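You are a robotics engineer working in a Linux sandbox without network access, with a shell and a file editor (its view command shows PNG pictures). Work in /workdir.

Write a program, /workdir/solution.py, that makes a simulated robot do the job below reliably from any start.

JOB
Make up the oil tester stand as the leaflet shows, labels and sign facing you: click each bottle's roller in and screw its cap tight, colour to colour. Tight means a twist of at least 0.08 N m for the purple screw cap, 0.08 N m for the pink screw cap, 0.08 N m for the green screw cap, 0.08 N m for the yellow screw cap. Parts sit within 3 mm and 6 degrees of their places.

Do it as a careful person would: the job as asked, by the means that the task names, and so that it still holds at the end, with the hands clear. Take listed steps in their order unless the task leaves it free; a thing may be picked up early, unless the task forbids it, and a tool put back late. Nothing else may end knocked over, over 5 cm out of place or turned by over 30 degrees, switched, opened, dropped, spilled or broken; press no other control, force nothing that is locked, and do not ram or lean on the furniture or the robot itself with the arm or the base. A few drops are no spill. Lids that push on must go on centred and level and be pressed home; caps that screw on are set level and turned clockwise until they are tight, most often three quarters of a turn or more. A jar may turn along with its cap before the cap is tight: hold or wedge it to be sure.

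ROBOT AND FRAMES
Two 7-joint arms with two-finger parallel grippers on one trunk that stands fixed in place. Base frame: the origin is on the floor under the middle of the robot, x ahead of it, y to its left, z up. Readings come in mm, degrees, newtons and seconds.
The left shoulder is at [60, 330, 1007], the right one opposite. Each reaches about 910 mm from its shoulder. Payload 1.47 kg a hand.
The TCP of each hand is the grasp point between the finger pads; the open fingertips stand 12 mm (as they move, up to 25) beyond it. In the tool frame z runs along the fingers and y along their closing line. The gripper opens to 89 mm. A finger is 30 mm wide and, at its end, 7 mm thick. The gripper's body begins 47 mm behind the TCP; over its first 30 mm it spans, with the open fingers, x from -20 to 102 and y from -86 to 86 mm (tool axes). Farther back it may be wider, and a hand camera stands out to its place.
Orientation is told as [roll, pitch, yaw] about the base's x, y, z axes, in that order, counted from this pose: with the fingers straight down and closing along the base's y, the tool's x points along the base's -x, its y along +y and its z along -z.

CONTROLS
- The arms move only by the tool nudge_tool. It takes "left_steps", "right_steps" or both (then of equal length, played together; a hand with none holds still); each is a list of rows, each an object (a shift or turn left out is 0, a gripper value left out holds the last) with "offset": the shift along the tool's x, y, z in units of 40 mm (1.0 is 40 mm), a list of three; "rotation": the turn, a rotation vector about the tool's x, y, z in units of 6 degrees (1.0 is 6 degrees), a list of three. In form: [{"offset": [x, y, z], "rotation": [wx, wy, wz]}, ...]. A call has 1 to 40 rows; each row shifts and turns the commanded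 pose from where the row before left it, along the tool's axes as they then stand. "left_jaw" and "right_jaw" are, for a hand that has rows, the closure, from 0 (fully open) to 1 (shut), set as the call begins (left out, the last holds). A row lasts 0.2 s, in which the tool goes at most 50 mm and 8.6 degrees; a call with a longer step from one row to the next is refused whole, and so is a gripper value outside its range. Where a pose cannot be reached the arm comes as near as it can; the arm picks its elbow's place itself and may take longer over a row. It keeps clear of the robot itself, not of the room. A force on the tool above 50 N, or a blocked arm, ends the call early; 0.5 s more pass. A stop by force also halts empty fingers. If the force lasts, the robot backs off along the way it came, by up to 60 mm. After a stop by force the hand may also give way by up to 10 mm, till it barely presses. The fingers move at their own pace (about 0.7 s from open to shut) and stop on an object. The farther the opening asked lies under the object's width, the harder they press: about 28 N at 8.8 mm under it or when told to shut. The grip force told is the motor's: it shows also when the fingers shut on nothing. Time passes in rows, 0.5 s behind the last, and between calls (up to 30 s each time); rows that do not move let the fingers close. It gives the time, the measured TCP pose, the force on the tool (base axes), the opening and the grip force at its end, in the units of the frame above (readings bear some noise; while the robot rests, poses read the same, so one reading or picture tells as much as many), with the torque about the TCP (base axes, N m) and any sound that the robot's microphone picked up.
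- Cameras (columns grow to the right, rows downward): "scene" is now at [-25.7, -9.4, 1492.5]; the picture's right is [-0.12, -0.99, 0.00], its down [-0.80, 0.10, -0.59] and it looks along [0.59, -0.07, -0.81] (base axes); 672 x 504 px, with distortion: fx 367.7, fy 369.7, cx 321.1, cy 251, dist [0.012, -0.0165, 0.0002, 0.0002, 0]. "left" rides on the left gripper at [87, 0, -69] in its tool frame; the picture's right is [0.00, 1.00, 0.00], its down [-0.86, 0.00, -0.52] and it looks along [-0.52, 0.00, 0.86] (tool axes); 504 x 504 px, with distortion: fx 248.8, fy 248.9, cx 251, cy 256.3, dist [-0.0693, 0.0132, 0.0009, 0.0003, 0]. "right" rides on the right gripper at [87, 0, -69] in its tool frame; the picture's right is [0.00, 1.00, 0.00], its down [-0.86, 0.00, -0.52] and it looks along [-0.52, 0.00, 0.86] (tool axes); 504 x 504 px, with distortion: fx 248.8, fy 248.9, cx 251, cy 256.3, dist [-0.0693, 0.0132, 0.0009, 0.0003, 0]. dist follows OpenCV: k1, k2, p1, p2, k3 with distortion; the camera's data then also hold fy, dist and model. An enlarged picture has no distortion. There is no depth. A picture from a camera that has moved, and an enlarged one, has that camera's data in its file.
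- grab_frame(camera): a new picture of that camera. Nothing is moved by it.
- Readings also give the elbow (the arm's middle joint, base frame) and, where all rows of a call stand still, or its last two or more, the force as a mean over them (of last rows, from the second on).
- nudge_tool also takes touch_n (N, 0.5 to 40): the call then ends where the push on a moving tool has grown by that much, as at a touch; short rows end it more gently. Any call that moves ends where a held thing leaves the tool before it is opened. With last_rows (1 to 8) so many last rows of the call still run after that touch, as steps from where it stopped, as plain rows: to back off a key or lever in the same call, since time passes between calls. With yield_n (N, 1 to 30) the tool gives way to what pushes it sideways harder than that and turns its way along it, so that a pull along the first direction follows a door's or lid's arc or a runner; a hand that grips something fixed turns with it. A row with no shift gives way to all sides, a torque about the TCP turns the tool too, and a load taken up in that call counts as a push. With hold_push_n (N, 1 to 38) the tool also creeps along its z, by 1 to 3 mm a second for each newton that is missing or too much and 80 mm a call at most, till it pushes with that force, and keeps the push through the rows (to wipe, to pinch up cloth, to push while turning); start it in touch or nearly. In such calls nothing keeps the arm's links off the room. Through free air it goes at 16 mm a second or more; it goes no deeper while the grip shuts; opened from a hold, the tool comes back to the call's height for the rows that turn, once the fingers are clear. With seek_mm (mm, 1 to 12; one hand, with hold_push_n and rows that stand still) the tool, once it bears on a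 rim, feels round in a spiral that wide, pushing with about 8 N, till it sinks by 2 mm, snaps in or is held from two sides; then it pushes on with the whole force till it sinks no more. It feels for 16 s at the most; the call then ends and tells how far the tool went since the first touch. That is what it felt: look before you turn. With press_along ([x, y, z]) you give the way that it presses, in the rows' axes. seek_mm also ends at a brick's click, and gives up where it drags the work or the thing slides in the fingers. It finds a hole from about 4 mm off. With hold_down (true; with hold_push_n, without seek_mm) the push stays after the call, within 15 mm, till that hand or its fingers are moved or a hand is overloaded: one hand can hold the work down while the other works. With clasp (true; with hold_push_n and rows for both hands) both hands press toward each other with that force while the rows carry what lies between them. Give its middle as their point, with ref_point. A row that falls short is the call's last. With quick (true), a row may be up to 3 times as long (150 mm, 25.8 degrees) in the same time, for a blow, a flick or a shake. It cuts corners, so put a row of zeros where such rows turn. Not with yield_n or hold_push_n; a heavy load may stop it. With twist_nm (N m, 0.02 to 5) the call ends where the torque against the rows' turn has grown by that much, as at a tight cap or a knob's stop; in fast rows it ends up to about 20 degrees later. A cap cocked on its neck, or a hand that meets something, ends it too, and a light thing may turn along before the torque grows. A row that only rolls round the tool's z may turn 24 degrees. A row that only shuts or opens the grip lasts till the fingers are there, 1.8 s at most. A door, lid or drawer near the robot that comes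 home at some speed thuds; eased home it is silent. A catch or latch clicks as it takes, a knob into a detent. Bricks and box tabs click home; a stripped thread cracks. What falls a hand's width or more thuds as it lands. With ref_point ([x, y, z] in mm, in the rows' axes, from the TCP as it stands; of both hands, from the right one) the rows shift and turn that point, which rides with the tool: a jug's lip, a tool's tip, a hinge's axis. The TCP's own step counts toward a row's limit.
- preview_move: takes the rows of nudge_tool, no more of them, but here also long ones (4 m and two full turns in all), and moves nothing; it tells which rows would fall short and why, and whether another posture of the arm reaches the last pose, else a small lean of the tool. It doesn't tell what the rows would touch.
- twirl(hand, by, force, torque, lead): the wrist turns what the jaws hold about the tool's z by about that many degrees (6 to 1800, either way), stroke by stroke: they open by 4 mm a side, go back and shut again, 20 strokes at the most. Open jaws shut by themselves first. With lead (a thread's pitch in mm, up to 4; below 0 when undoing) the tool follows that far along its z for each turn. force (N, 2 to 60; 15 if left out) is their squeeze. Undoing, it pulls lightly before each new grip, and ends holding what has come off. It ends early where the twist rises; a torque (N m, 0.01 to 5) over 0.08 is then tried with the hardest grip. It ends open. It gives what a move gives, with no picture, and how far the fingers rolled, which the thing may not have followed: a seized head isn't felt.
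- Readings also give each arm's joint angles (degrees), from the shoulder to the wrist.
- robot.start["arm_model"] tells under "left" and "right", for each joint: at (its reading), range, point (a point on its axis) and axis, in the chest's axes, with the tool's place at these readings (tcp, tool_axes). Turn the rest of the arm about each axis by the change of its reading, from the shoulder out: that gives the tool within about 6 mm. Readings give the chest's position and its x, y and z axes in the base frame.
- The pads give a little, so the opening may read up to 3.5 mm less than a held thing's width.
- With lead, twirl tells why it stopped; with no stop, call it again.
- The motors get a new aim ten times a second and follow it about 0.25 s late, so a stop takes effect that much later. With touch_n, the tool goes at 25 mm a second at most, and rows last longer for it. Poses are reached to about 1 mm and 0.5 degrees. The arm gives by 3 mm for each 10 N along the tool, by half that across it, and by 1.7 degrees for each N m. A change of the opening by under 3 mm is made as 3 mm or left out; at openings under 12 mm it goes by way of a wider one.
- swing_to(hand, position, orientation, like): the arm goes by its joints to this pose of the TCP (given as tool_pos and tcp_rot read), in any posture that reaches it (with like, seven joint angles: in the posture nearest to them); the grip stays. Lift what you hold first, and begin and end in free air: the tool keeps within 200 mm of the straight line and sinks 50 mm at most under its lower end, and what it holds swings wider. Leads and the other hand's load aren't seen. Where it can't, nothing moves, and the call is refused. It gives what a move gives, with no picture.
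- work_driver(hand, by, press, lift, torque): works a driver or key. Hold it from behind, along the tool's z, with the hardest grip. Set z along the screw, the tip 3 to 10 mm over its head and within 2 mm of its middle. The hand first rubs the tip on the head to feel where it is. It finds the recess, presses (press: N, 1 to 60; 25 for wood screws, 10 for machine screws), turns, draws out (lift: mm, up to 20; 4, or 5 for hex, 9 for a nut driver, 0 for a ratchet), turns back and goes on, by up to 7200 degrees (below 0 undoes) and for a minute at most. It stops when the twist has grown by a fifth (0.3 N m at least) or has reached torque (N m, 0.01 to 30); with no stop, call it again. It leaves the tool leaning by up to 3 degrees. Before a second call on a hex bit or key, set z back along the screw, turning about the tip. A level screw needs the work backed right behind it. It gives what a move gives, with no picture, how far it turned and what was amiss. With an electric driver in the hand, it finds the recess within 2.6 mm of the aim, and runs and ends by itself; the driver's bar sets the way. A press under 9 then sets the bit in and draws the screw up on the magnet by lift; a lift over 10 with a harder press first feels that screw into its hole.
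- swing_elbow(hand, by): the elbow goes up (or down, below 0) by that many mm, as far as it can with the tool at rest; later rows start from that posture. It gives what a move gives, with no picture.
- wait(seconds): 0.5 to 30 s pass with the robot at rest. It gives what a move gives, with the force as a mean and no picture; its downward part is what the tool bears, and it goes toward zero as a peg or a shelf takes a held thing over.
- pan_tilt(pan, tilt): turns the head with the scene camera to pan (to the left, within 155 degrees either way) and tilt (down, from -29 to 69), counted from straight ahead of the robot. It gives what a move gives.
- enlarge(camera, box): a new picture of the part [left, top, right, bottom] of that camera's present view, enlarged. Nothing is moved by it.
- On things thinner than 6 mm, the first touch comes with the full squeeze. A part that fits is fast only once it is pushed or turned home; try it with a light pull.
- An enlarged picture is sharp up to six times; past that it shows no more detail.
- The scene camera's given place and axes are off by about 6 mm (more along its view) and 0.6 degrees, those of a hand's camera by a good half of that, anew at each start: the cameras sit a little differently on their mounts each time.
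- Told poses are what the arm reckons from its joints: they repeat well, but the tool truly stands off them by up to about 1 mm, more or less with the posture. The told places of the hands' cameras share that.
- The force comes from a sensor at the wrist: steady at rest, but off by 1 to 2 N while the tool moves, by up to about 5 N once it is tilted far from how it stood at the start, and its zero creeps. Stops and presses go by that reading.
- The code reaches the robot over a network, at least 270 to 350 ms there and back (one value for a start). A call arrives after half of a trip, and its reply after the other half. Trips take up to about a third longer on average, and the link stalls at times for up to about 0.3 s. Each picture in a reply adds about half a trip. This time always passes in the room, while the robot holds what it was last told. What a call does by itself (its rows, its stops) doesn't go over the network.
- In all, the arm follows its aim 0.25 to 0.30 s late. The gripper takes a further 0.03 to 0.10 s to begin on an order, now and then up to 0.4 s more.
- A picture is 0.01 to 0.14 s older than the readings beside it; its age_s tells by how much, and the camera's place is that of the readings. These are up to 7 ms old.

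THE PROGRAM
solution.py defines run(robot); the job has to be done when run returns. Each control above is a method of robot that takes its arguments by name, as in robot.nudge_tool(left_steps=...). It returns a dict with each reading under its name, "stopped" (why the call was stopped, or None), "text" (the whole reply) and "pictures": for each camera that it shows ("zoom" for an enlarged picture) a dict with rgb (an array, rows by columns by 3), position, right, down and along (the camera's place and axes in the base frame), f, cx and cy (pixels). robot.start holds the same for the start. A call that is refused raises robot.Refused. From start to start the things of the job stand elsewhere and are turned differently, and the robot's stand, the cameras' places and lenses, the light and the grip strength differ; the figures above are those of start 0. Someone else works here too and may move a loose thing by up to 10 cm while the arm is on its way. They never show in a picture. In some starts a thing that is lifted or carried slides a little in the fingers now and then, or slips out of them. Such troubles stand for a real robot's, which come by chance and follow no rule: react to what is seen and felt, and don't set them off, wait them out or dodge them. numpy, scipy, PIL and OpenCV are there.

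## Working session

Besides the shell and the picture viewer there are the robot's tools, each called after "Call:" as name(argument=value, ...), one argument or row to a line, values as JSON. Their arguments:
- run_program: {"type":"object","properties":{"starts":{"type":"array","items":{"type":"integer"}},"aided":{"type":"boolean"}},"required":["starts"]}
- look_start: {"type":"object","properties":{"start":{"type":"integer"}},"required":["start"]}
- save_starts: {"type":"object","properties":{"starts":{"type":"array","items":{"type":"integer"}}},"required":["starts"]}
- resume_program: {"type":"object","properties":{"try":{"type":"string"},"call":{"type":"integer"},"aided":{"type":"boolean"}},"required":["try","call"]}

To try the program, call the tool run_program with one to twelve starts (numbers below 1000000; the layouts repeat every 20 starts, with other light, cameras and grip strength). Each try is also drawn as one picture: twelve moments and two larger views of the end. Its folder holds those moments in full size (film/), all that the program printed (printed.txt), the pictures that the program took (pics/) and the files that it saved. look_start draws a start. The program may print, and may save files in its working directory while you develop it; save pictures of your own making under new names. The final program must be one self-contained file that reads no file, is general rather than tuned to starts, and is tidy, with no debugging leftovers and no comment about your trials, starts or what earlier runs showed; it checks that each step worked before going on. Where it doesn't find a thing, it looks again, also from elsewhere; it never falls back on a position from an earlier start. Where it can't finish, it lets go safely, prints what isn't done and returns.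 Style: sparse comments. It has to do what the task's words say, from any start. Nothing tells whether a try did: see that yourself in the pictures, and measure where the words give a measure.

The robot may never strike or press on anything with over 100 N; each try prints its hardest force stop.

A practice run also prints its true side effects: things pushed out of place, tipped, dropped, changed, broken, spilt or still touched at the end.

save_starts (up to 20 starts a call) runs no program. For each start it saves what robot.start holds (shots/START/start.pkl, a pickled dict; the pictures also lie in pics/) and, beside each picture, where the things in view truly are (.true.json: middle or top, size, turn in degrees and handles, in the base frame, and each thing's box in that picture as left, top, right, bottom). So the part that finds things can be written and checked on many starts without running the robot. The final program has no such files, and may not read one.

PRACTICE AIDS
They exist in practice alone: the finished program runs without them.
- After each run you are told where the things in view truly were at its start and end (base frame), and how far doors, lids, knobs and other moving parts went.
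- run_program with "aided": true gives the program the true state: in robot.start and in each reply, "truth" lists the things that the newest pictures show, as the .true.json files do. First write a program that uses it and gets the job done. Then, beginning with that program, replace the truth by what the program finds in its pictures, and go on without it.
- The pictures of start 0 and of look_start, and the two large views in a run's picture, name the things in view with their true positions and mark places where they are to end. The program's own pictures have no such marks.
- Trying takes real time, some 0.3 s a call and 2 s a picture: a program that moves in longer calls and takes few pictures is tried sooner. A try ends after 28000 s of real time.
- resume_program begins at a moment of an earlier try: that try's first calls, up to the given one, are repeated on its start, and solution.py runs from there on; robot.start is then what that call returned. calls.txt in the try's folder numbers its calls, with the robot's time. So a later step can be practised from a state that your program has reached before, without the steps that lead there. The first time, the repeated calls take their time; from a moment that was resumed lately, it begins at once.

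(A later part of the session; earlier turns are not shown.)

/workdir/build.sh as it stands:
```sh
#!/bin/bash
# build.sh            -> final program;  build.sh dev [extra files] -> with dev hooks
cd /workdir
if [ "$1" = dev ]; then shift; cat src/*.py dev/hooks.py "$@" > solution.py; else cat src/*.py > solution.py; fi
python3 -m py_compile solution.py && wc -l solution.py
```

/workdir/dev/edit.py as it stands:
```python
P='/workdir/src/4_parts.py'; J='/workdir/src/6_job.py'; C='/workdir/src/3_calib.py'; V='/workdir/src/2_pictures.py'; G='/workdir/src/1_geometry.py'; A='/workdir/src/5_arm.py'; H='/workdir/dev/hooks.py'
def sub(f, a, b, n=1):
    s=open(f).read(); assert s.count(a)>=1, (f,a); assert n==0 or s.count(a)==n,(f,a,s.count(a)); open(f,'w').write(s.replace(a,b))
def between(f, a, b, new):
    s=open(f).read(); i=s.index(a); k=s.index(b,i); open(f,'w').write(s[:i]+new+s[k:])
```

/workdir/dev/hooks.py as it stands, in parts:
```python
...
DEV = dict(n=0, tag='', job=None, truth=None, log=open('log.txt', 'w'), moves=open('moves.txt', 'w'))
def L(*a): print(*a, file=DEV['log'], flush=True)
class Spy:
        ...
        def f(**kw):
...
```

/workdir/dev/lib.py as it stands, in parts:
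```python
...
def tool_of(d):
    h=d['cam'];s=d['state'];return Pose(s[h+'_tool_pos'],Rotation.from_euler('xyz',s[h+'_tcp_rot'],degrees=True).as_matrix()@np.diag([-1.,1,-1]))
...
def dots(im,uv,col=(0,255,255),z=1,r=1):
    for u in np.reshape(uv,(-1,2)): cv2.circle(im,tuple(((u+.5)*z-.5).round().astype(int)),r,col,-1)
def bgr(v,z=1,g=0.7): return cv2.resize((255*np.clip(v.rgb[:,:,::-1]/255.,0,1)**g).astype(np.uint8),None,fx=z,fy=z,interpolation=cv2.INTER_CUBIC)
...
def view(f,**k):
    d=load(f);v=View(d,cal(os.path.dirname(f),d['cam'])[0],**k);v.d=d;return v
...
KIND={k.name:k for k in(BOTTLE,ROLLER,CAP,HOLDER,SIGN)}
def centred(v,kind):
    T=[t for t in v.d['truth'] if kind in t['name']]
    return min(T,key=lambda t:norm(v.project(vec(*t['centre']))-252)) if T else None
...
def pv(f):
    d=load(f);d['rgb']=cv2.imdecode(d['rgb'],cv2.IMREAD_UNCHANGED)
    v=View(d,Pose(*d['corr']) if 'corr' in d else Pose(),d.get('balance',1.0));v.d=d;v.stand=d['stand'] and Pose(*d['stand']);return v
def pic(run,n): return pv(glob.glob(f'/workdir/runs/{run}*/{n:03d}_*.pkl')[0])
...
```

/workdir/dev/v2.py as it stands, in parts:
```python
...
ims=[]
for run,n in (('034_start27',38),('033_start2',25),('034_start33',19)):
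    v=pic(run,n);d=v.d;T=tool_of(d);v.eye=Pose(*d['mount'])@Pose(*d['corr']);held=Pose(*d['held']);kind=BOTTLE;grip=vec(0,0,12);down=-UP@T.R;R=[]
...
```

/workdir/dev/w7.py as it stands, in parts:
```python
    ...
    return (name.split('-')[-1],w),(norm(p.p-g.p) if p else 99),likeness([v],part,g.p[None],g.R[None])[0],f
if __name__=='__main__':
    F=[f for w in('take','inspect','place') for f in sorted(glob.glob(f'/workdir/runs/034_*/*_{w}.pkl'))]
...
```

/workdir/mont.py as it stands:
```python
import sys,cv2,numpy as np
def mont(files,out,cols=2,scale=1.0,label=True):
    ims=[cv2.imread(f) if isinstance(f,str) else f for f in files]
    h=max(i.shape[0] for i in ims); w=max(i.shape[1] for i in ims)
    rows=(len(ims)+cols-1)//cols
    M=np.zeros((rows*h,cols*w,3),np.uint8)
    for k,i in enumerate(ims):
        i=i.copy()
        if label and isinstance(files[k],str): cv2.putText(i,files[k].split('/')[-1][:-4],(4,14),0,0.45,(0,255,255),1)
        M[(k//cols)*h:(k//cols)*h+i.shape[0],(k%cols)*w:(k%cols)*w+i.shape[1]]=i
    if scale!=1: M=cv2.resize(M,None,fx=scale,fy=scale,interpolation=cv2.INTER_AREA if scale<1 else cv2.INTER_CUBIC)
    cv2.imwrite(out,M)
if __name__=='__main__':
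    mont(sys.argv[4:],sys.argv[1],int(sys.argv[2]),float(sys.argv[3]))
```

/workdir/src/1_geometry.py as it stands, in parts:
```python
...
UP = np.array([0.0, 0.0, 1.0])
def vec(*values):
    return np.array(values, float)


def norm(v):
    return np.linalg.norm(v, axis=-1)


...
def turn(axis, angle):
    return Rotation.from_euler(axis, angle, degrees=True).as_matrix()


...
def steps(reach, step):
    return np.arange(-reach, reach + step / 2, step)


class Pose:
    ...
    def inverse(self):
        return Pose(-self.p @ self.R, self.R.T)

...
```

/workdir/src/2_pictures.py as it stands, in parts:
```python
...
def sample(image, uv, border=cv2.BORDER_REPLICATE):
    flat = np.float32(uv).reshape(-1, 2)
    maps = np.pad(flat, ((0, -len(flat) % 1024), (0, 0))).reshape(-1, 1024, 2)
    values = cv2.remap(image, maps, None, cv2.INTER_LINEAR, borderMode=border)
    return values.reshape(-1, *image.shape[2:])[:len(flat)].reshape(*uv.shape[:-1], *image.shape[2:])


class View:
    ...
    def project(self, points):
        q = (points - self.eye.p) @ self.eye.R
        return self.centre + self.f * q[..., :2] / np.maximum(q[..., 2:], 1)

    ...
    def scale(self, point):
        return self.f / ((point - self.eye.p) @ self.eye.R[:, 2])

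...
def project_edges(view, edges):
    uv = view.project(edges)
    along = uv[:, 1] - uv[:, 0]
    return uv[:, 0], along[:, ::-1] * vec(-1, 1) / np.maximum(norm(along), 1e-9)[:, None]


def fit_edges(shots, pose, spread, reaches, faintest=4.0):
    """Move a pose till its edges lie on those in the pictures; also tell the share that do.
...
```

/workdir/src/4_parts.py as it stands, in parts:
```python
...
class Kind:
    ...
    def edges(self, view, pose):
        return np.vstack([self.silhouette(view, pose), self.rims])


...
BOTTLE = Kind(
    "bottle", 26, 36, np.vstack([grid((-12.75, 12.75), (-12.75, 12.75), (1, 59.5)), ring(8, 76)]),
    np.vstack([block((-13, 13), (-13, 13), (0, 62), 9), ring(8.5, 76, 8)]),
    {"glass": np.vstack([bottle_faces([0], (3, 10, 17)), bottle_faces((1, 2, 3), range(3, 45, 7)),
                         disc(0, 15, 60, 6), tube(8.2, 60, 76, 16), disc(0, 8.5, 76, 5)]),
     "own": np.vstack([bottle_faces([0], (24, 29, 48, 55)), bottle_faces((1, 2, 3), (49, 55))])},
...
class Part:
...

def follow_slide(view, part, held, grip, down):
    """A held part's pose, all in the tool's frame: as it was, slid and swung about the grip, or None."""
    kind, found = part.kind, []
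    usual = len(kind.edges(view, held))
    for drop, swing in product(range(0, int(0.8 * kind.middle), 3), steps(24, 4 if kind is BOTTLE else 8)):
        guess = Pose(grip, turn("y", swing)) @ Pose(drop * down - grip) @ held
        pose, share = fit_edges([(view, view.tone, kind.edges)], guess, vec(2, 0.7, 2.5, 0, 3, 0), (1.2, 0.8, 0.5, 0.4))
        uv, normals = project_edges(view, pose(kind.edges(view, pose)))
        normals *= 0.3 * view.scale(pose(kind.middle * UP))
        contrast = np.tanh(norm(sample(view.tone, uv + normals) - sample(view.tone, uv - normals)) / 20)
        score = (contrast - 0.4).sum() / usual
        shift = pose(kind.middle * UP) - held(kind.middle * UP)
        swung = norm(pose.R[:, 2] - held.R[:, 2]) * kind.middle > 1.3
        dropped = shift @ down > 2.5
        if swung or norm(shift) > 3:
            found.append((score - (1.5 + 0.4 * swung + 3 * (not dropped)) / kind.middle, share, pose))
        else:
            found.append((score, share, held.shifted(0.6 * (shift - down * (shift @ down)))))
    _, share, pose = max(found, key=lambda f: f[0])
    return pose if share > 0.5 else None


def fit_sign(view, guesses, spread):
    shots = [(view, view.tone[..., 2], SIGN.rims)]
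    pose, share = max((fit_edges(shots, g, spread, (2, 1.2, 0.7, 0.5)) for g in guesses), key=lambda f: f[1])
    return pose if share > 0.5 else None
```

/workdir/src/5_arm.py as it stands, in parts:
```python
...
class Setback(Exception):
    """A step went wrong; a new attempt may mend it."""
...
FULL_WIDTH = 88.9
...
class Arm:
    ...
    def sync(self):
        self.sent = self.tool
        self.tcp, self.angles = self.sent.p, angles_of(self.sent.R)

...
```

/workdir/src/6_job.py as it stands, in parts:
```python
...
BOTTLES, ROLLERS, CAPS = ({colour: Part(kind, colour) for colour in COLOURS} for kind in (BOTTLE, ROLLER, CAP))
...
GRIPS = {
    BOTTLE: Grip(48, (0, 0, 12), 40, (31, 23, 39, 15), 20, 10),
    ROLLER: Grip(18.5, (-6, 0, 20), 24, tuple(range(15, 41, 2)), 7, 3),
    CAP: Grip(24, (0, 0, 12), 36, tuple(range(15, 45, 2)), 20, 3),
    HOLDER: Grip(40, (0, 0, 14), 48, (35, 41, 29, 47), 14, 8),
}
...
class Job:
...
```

View /workdir/pics/a.png

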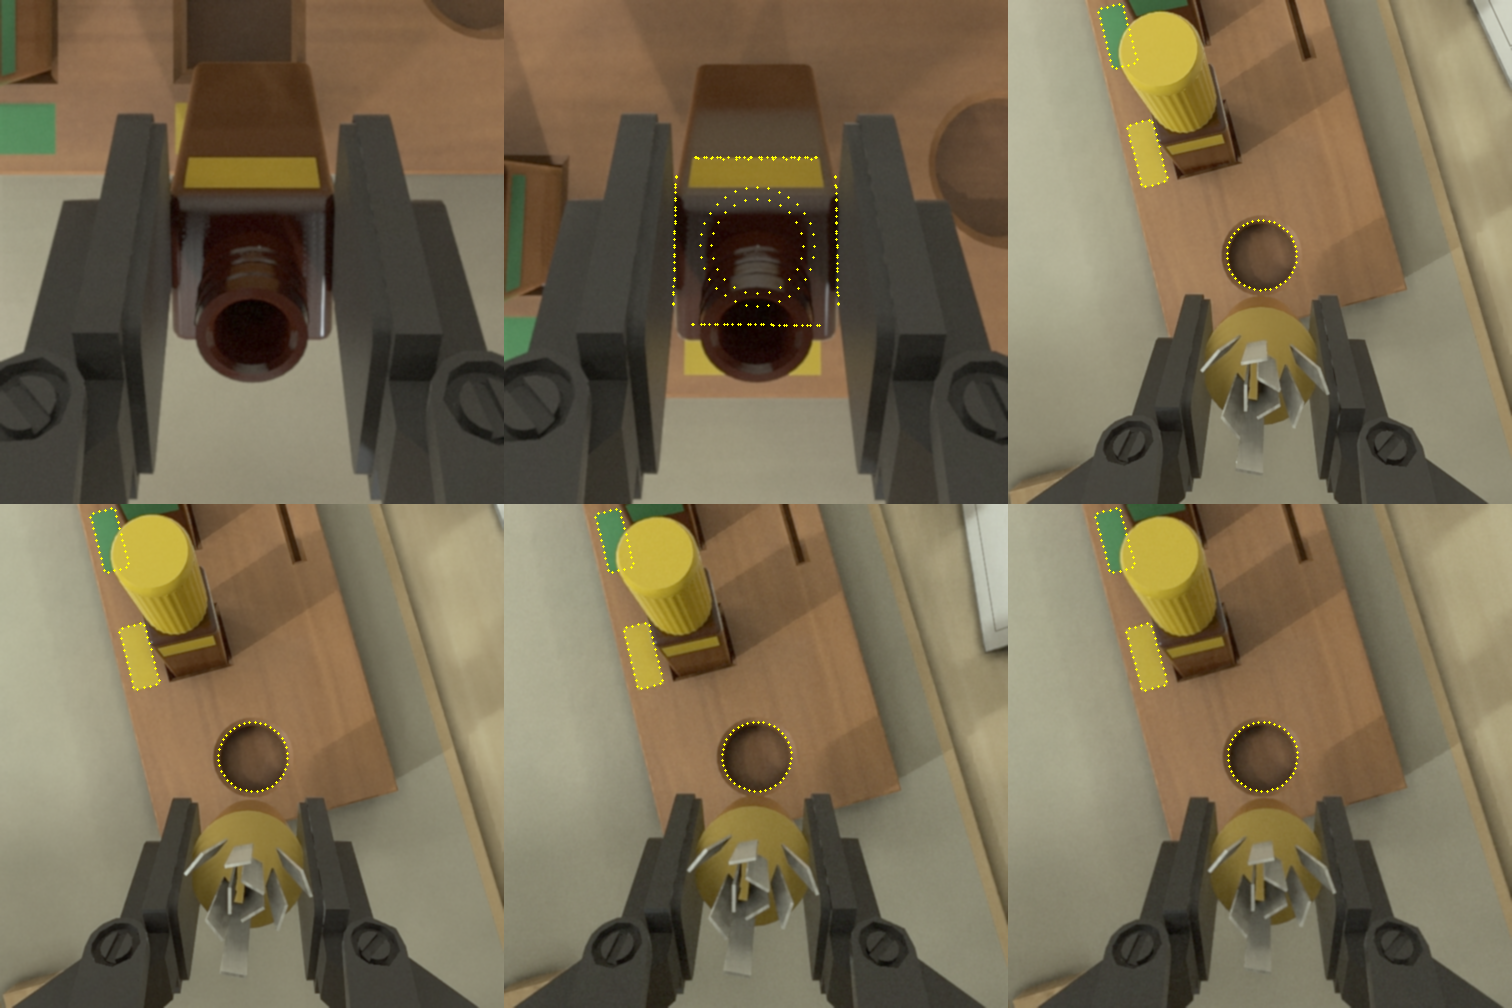

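```bash
cd /workdir/dev; cat > s1.py <<'E'
from lib import *
def cands(view, part, held, grip, down, swings=None):
    kind, found = part.kind, []
    usual = len(kind.edges(view, held))
    for drop, swing in product(range(0, int(0.8 * kind.middle), 3), swings):
        guess = Pose(grip, turn("y", swing)) @ Pose(drop * down - grip) @ held
        pose, share = fit_edges([(view, view.tone, kind.edges)], guess, vec(2, 0.7, 2.5, 0, 3, 0), (1.2, 0.8, 0.5, 0.4))
        uv, normals = project_edges(view, pose(kind.edges(view, pose)))
        normals *= 0.3 * view.scale(pose(kind.middle * UP))
        contrast = np.tanh(norm(sample(view.tone, uv + normals) - sample(view.tone, uv - normals)) / 20)
        found.append(((contrast - 0.4).sum() / usual, share, drop, swing, pose))
    return sorted(found,key=lambda f:-f[0])
if __name__=='__main__':
    v=pic('044_start73',45); d=v.d
    tool=tool_of(d); v.eye=Pose(*d['mount'])@Pose(*d['corr']); held=Pose(*d['held'])
    F=cands(v,BOTTLES['yellow'],held,vec(0,0,12),-UP@tool.R,steps(48,4))
    ims=[]; seen=[]
    for s,sh,dr,sw,p in F:
        if any(norm(p.p-q)<2 for q in seen): continue
        seen.append(p.p); print(round(s,3),round(sh,2),dr,sw,p.p,np.degrees(np.arctan2(p.R[0,2],-p.R[2,2])))
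        im=bgr(v,1); dots(im,v.project(p(BOTTLE.edges(v,p)[:,0]))); ims.append(im)
        if len(ims)==6: break
    mont(ims,'/workdir/pics/a.png',3)
E
python3 s1.py
```

```text
0.28 0.62 24 -16.0 [-48.76  -0.03  64.42] 43.24185244318885
0.279 0.64 27 -8.0 [-51.75  -0.61  70.78] 41.38310376323804
0.267 0.58 21 -28.0 [-62.53  -0.04  49.56] 58.775355498211376
0.266 0.64 24 -8.0 [-46.96  -0.05  65.94] 40.92195554118305
0.259 0.51 27 -24.0 [-64.26  -0.52  55.34] 55.89805100654215
0.253 0.45 12 24.0 [-13.03  -0.23  77.1 ] 4.995235190801162
```

View /workdir/pics/a.png

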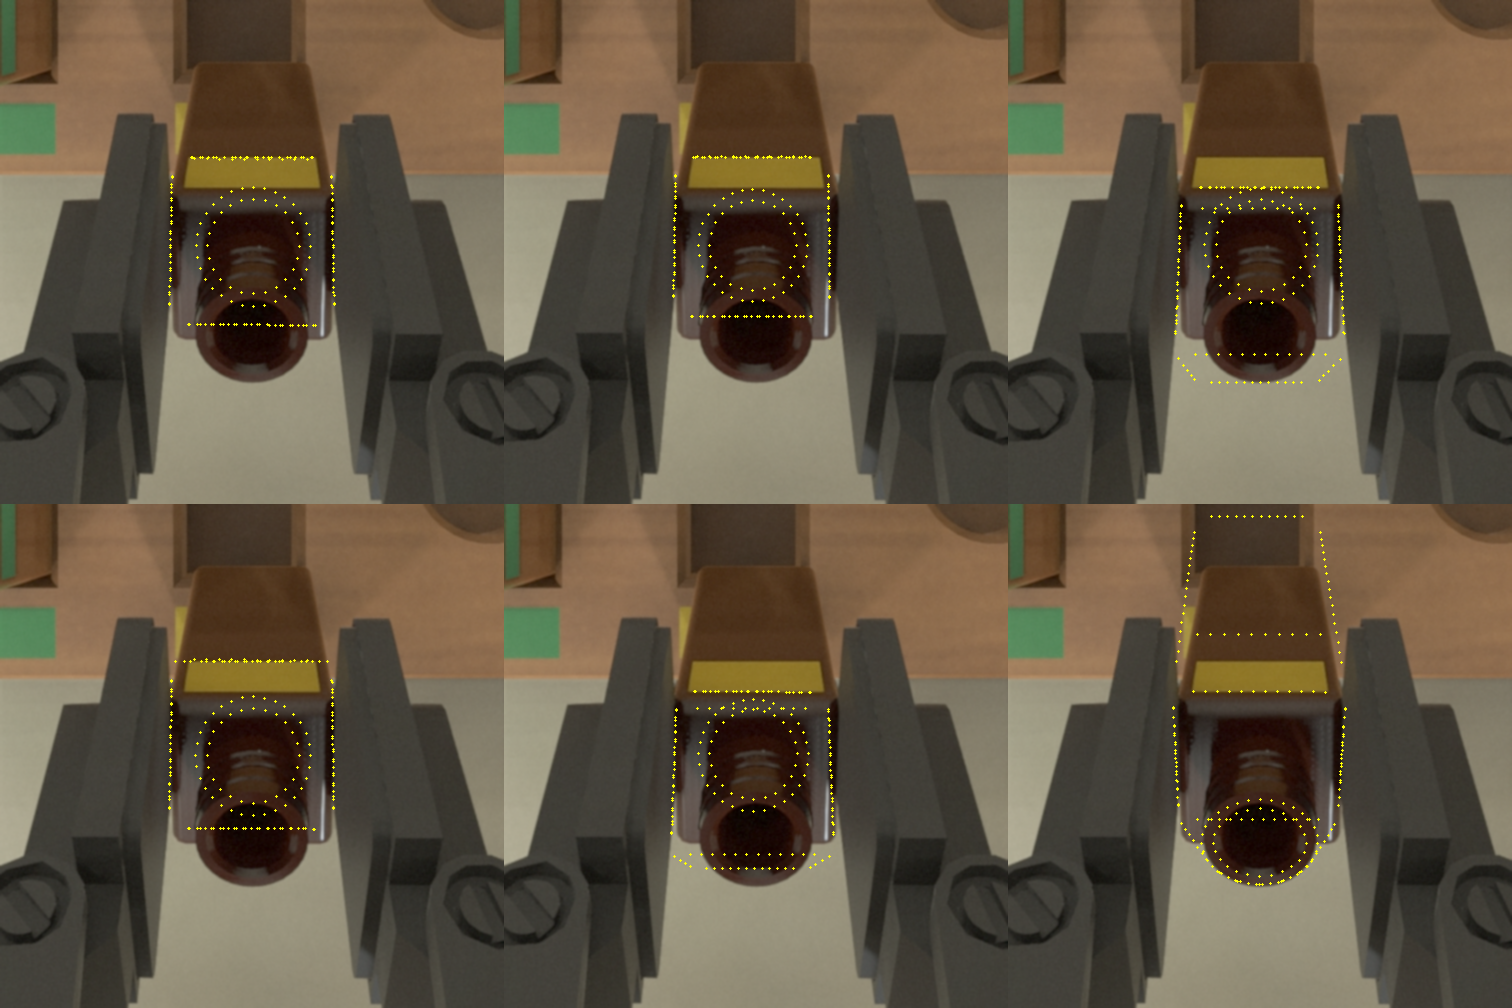

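```bash
cd /workdir/dev; cat > s2.py <<'E'
from lib import *
def wide(view, kind, held, grip):
    found=[]; usual = len(kind.edges(view, held))
    for dx,dz,swing in product(steps(21,3),np.arange(-9,30,3),steps(24,6)):
        guess = Pose(grip, turn("y", swing)) @ Pose(vec(dx,0,dz) - grip) @ held
        pose, share = fit_edges([(view, view.tone, kind.edges)], guess, vec(2, 0.7, 2.5, 0, 3, 0), (1.2, 0.8, 0.5))
        uv, normals = project_edges(view, pose(kind.edges(view, pose)))
        normals *= 0.3 * view.scale(pose(kind.middle * UP))
        contrast = np.tanh(norm(sample(view.tone, uv + normals) - sample(view.tone, uv - normals)) / 20)
        found.append(((contrast - 0.4).sum() / usual, share, pose))
    return max(found,key=lambda f:f[0])
def one(f):
    v=pv(f); d=v.d
    tool=tool_of(d); v.eye=Pose(*d['mount'])@Pose(*d['corr']); held=Pose(*d['held'])
    s,sh,p=wide(v,BOTTLE,held,vec(0,0,12))
    g0=held.inverse()(vec(0,0,12)); g1=p.inverse()(vec(0,0,12))
    sw=Rotation.from_matrix(p.R@held.R.T).as_rotvec(degrees=True)
    t=centred(pv(f),'bottle') if d['truth'] else None
    im=bgr(v,1); dots(im,v.project(p(BOTTLE.edges(v,p)[:,0])))
    return (f.split('/')[-2:],round(s,2),round(sh,2),'grip in part',g0,g1,'swing',sw,'shift of gripped point (tool)',p(g0)-held(g0), t and (t['tilt'])),im
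if __name__=='__main__':
    from multiprocessing import Pool
    fs=[]
    for run,name in (('044_start73','yellow'),('034_start27','yellow'),('034_start33','purple'),('038_start52','pink'),('038_start56','purple'),('042_start60','yellow')):
        c=sorted(glob.glob(f'/workdir/runs/{run}/*{name}-bottle_check_hold.pkl')); fs.append(c[0]); print(len(c))
    R=Pool(6).map(one,fs)
    for r,im in R: print(*r)
    mont([im for r,im in R],'/workdir/pics/a.png',3)
E
nproc; OMP_NUM_THREADS=1 python3 s2.py
```

```text
2
18
18
2
1
1
3
['044_start73', '045_yellow-bottle_check_hold.pkl'] 0.37 0.73 grip in part [-0. -0. 48.] [10.65  0.01 70.19] swing [-0.   17.32 -0.  ] shift of gripped point (tool) [-15.59   0.01  19.04] None
['034_start27', '038_yellow-bottle_check_hold.pkl'] 0.44 0.83 grip in part [ 0.  0. 48.] [ 1.47 -0.09 47.05] swing [ 0.    0.15 -0.  ] shift of gripped point (tool) [-0.78 -0.09 -1.57] 0
['034_start33', '019_purple-bottle_check_hold.pkl'] 0.38 0.79 grip in part [ 0. -0. 48.] [ 4.4  -0.04 65.16] swing [-0.   11.24 -0.  ] shift of gripped point (tool) [-9.94 -0.04 14.66] 12
['038_start52', '026_pink-bottle_check_hold.pkl'] 0.46 0.84 grip in part [ 0. -0. 48.] [ 0.73 -0.01 52.25] swing [ 0.    0.77 -0.  ] shift of gripped point (tool) [-2.78 -0.01  3.31] 0
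['038_start56', '019_purple-bottle_check_hold.pkl'] 0.41 0.8 grip in part [-0. -0. 48.] [-1.69 -0.04 64.42] swing [-0.    3.54 -0.  ] shift of gripped point (tool) [-6.07 -0.04 15.35] 3
['042_start60', '110_yellow-bottle_check_hold.pkl'] 0.45 0.81 grip in part [-0.  0. 48.] [ 0.21 -0.05 47.56] swing [-0.   -0.19 -0.  ] shift of gripped point (tool) [ 0.04 -0.05 -0.48] 0
```

View /workdir/pics/a.png

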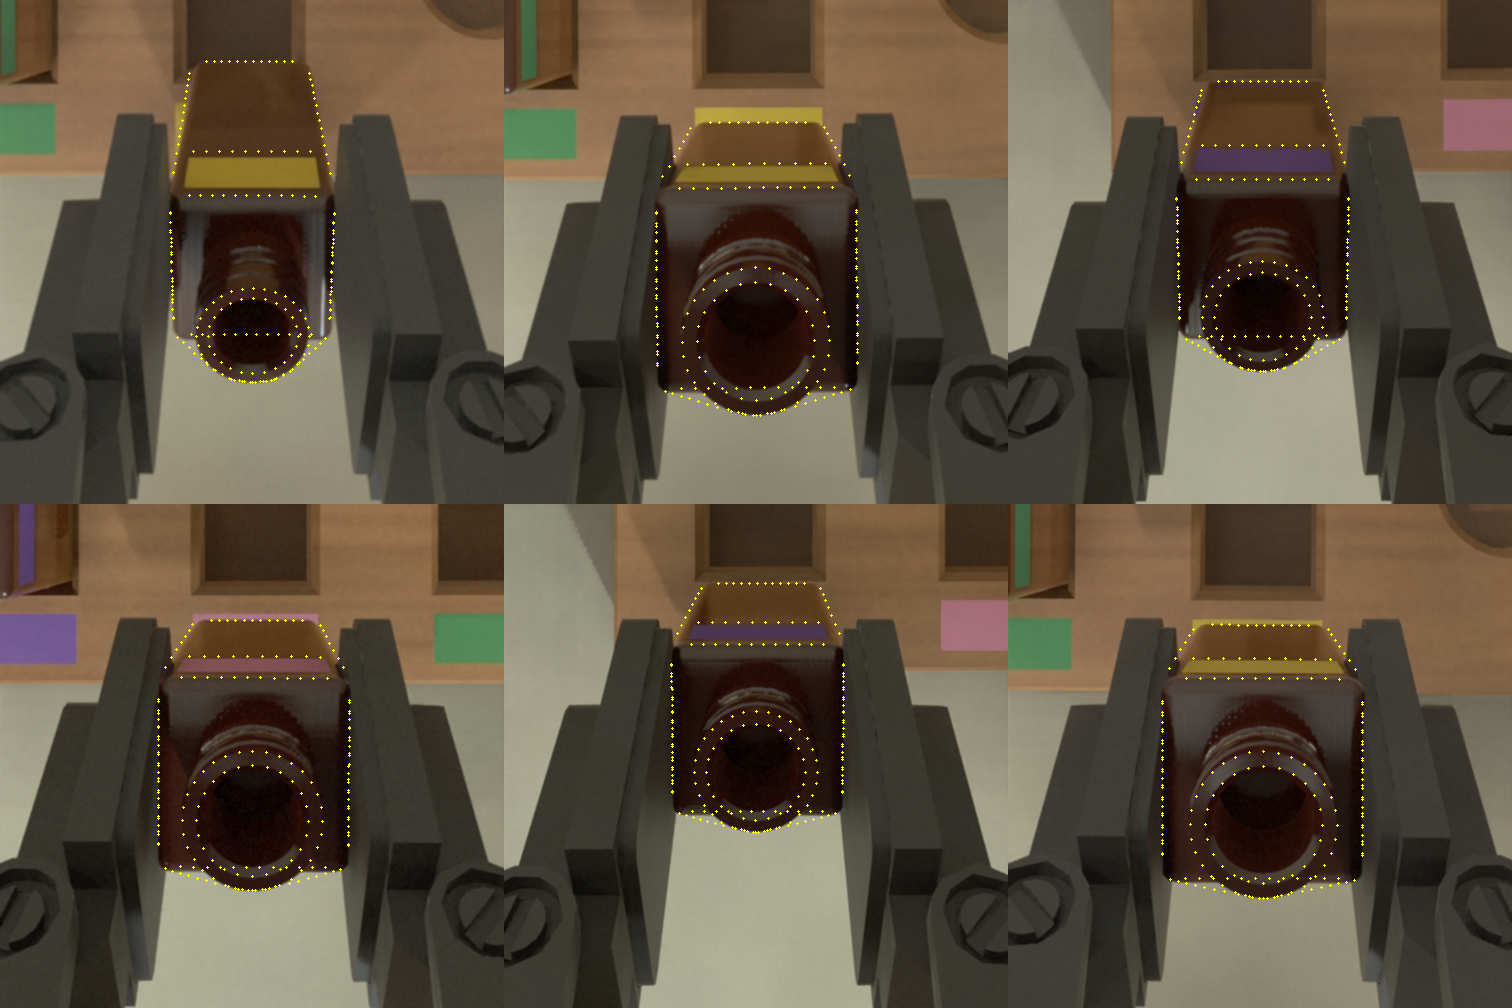

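```bash
cd /workdir/dev; cp ../src/4_parts.py /tmp/4_old.py; python3 - <<'E'
from edit import *
sub(P,'''    for drop, swing in product(range(0, int(0.8 * kind.middle), 3), steps(24, 4 if kind is BOTTLE else 8)):
        guess = Pose(grip, turn("y", swing)) @ Pose(drop * down - grip) @ held
''','''    across = np.cross(down, (0, 1, 0))
    for drop, aside, swing in product(range(0, int(0.8 * kind.middle), 3), (0, -0.13, 0.13), steps(24, 4 if kind is BOTTLE else 8)):
        if aside and drop < 9:
            continue
        guess = Pose(grip + drop * (down + aside * across), turn("y", swing)) @ Pose(-grip) @ held
''')
E
cat > s3.py <<'E'
from lib import *
import re
src=open('/tmp/4_old.py').read(); i=src.index('def follow_slide'); exec(src[i:src.index('def fit_sign')].replace('def follow_slide','def old_slide'),globals())
def one(f):
    v=pv(f); d=v.d; name=f.split('_')[-3]
    kind=KIND[name.split('-')[-1]]
    tool=tool_of(d); v.eye=Pose(*d['mount'])@Pose(*d['corr']); held=Pose(*d['held'])
    a=(v,Part(kind,'x'),held,vec(*GRIPS[kind].ref),-UP@tool.R)
    o=old_slide(*a); t=time.time(); n=follow_slide(*a); t=time.time()-t
    def desc(p): return None if p is None else (round(float(norm(p.p-held.p)),1), round(float(Rotation.from_matrix(p.R@held.R.T).as_rotvec(degrees=True)[1]),1))
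    diff = (o is None)!=(n is None) or (o and norm(o.p-n.p)>1) or n is None or norm(n.p-held.p)>3
    if diff: print(f.split('/')[-2],f.split('/')[-1][:22],'old',desc(o),'new',desc(n),flush=True)
    return kind.name,t
if __name__=='__main__':
    from multiprocessing import Pool
    fs=[]
    for run in sorted(glob.glob('/workdir/runs/0[34][248]_*')):
        if run.split('/')[-1][:3] not in ('034','038','042','044'): continue
        seen=set()
        for f in sorted(glob.glob(run+'/*_check_hold.pkl')):
            n=int(f.split('/')[-1][:3]); 
            if n-1 not in seen and n-2 not in seen: fs.append(f)
            seen.add(n)
    print(len(fs))
    R=Pool(2).map(one,fs,4)
    for k in KIND: print(k,np.mean([t for n,t in R if n==k] or [0]))
E
OMP_NUM_THREADS=1 timeout 3000 python3 s3.py
```

```text
496
034_start33 019_purple-bottle_chec old (18.3, 11.1) new (18.9, 11.3)
038_start52 026_pink-bottle_check_ old (4.2, 0.8) new (4.2, 0.8)
038_start53 029_purple-bottle_chec old (1.3, 0.0) new (0.3, 0.0)
038_start56 019_purple-bottle_chec old (17.3, 3.6) new (17.4, 3.6)
044_start65 047_yellow-bottle_chec old (3.3, 0.8) new (3.3, 0.8)
044_start68 020_purple-bottle_chec old (3.8, 0.7) new (3.9, 0.7)
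044_start71 056_yellow-bottle_chec old (3.3, 0.8) new (3.3, 0.8)
044_start73 045_yellow-bottle_chec old (26.6, -12.2) new (24.8, 17.4)
bottle 2.195721677041823
roller 0.28454680976114777
cap 0.4291610592289975
holder 0.7680526617411021
sign 0.0
```

```bash
cd /workdir/dev; python3 - <<'E'
from edit import *
sub(P,"range(0, int(0.8 * kind.middle), 3)","range(0, int(0.9 * kind.middle), 3)")
E
cat > s4.py <<'E'
from lib import *
def one(a):
    f,seed=a; rng=np.random.default_rng(seed)
    v=pv(f); d=v.d; kind=KIND[f.split('_')[-3].split('-')[-1]]
    tool=tool_of(d); v.eye=Pose(*d['mount'])@Pose(*d['corr']); true=Pose(*d['held']); grip=vec(*GRIPS[kind].ref); down=-UP@tool.R
    drop=rng.uniform(2,0.7*kind.middle); swing=rng.uniform(-0.3,0.8)*drop
    prior=Pose(grip,turn('y',-swing))@Pose(-grip-drop*down)@true
    n=follow_slide(v,Part(kind,'x'),prior,grip,down)
    if n is None: return kind.name,drop,swing,None
    e=n.p-true.p
    return kind.name,round(drop,1),round(swing,1),'side %.1f down %.1f ang %.1f'%(e@np.cross(down,(0,1,0)),e@down,Rotation.from_matrix(n.R@true.R.T).as_rotvec(degrees=True)[1])
if __name__=='__main__':
    from multiprocessing import Pool
    fs=[]
    for pat in sys.argv[1:]:
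        fs+=[sorted(glob.glob(r+f'/*{pat}_check_hold.pkl'))[0] for r in sorted(glob.glob('/workdir/runs/04[24]_*')) if glob.glob(r+f'/*{pat}_check_hold.pkl')]
    for r in Pool(2).map(one,list(zip(fs,range(999)))): print(*r)
E
OMP_NUM_THREADS=1 python3 s4.py holder pink-cap green-roller love 2>&1 | paste - - -
```

```text
holder 11.9 -0.0 side 1.4 down -0.9 ang -2.6	holder 9.9 7.4 side 5.5 down -0.4 ang -7.0	holder 6.1 0.2 side 0.1 down -0.5 ang -0.2
holder 3.3 -0.1 side 0.2 down -3.3 ang 0.1	holder 16.6 4.4 side 1.7 down -1.8 ang -2.8	holder 14.5 8.5 side 4.0 down 0.5 ang -4.5
holder 10.3 0.8 side 3.3 down -0.2 ang -2.6	holder 11.7 8.0 side 0.4 down -0.9 ang -0.1	holder 7.1 5.6 side 4.2 down 0.1 ang -4.4
holder 15.5 0.2 side 4.9 down 0.1 ang -4.9	holder 16.8 -1.2 side 0.4 down -1.5 ang -0.1	holder 4.0 1.0 side 0.7 down -4.0 ang -1.0
holder 5.9 4.4 side 4.0 down -0.4 ang -4.8	holder 15.4 9.9 side 2.7 down -0.8 ang -2.9	holder 14.9 1.4 side -0.2 down -0.7 ang -0.1
holder 12.7 7.6 side 5.3 down -0.4 ang -6.7	holder 10.8 1.9 side 4.3 down -0.2 ang -4.0	cap 10.4 -1.3 side 0.4 down -0.1 ang -0.1
cap 6.0 2.9 side -0.0 down 0.1 ang -0.1	cap 6.2 4.4 side 0.0 down -0.3 ang -0.1	cap 4.8 1.0 side -0.8 down 0.4 ang -0.1
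cap 9.7 3.6 side -0.2 down -0.2 ang -0.2	cap 5.6 -0.5 side -0.4 down -0.6 ang -0.4	cap 8.9 3.6 side 0.2 down 0.3 ang 0.1
cap 5.3 0.8 side 0.6 down 0.7 ang 0.1	cap 3.6 -1.1 side 0.0 down -0.2 ang 0.1	cap 6.9 -0.3 side -1.0 down -0.2 ang -0.3
cap 8.9 0.4 side -0.4 down 0.1 ang -0.0	cap 10.4 7.0 side -0.2 down -0.6 ang -0.3	cap 2.5 0.6 side 0.1 down -2.5 ang -0.6
cap 4.3 0.7 side 0.1 down -0.4 ang -0.2	cap 10.9 -2.5 side -0.4 down -0.9 ang -0.4	cap 3.6 1.2 side 0.9 down -0.2 ang -0.4
cap 6.4 2.1 side -0.5 down -0.2 ang -0.2	cap 2.0 1.3 side 0.2 down -2.0 ang -1.3	roller 4.4 0.9 side -0.6 down -4.4 ang -0.9
roller 3.3 0.5 side -0.5 down -3.3 ang -0.5	roller 7.0 3.0 side -0.8 down -0.1 ang 0.8	roller 5.4 -0.1 side -0.8 down -0.7 ang 0.3
roller 5.6 1.6 side 0.9 down 5.8 ang 3.8	roller 7.2 3.3 side 2.7 down 4.7 ang -1.7	roller 8.8 4.8 side -1.1 down -0.7 ang 0.3
roller 7.5 1.4 side 0.0 down -0.5 ang 0.2	roller 6.6 -1.7 side 1.4 down 5.4 ang 2.2	roller 2.9 -0.0 side -0.6 down -2.9 ang 0.0
roller 6.1 1.7 side 1.3 down 3.7 ang 3.6	roller 8.4 -1.8 side 1.3 down 4.2 ang 2.9	roller 7.3 3.8 side -0.6 down -0.3 ang 1.1
roller 4.8 1.7 side 1.7 down 5.7 ang 1.4	roller 4.6 1.6 side 2.8 down 6.4 ang 1.1	roller 7.6 4.7 side -1.2 down -0.0 ang -0.9
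roller 8.7 0.3 side 0.2 down -0.8 ang -1.7	roller 6.4 2.1 side -0.4 down -0.1 ang 1.2	
```

```bash
cd /workdir/dev; grep -B1 "SETBACK.*held" ../runs/044_start71/log.txt | cut -c1-150; cat > sab2.py <<'E'

# ======== dev: drop parts somewhere along the usual carry
SAB = dict(bottle=0.35, holder=0.4, cap=0, roller=0, sign=0)
_travel = Job.travel
def travel(self, arm, point, angles, part=None, **options):
    import sys
    rng = DEV.setdefault('rng', np.random.default_rng(int(abs(self.robot.start['pictures']['scene']['position'][0]) * 1000)))
    if self.held and sys._getframe(1).f_code.co_name in ('fit', 'put_up_sign') and part not in DEV.setdefault('dropped', set()):
        DEV['dropped'].add(part)
        if rng.random() < SAB[part.kind.name]:
            real = arm.robot
            class Cut:
                Refused = real.Refused
                def nudge_tool(s, **kw):
                    key = arm.hand + '_steps'; rows = kw[key]; k = int(rng.integers(3, max(4, len(rows) - 2)))
                    real.nudge_tool(**{key: rows[:k]})
                    arm.readings = real.nudge_tool(**{key: rows[k:k + 2] + [{}], arm.hand + '_jaw': 1 - (arm.width + 10) / FULL_WIDTH})
                    arm.robot = real; arm.sync(); self.held = None
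                    L('  SABOTAGE', part, k, len(rows), arm.tool.p); DEV.setdefault('sb', []).append(f'<{str(part)[:2]} {k}/{len(rows)}>')
                    raise Setback('DROP')
            arm.robot = Cut()
    return _travel(self, arm, point, angles, part, **options)
Job.travel = travel
E
cd ..; ./build.sh dev dev/sab2.py; rm -rf runs/03[0-3]_*/pics runs/035_*/pics
```

```text
   c120 t244 l [726.0, 219.9, 907.9] [-0.1, 30.9, 171.1] F [-0.9, 1.1, 0.1] w 0.0 stopped in row 5 (left hand): the held thing left the tool; the comm
  fit SETBACK stopped in row 5 (left hand): the held thing left the tool; the commanded pose is now the measured one
1636 solution.py
```

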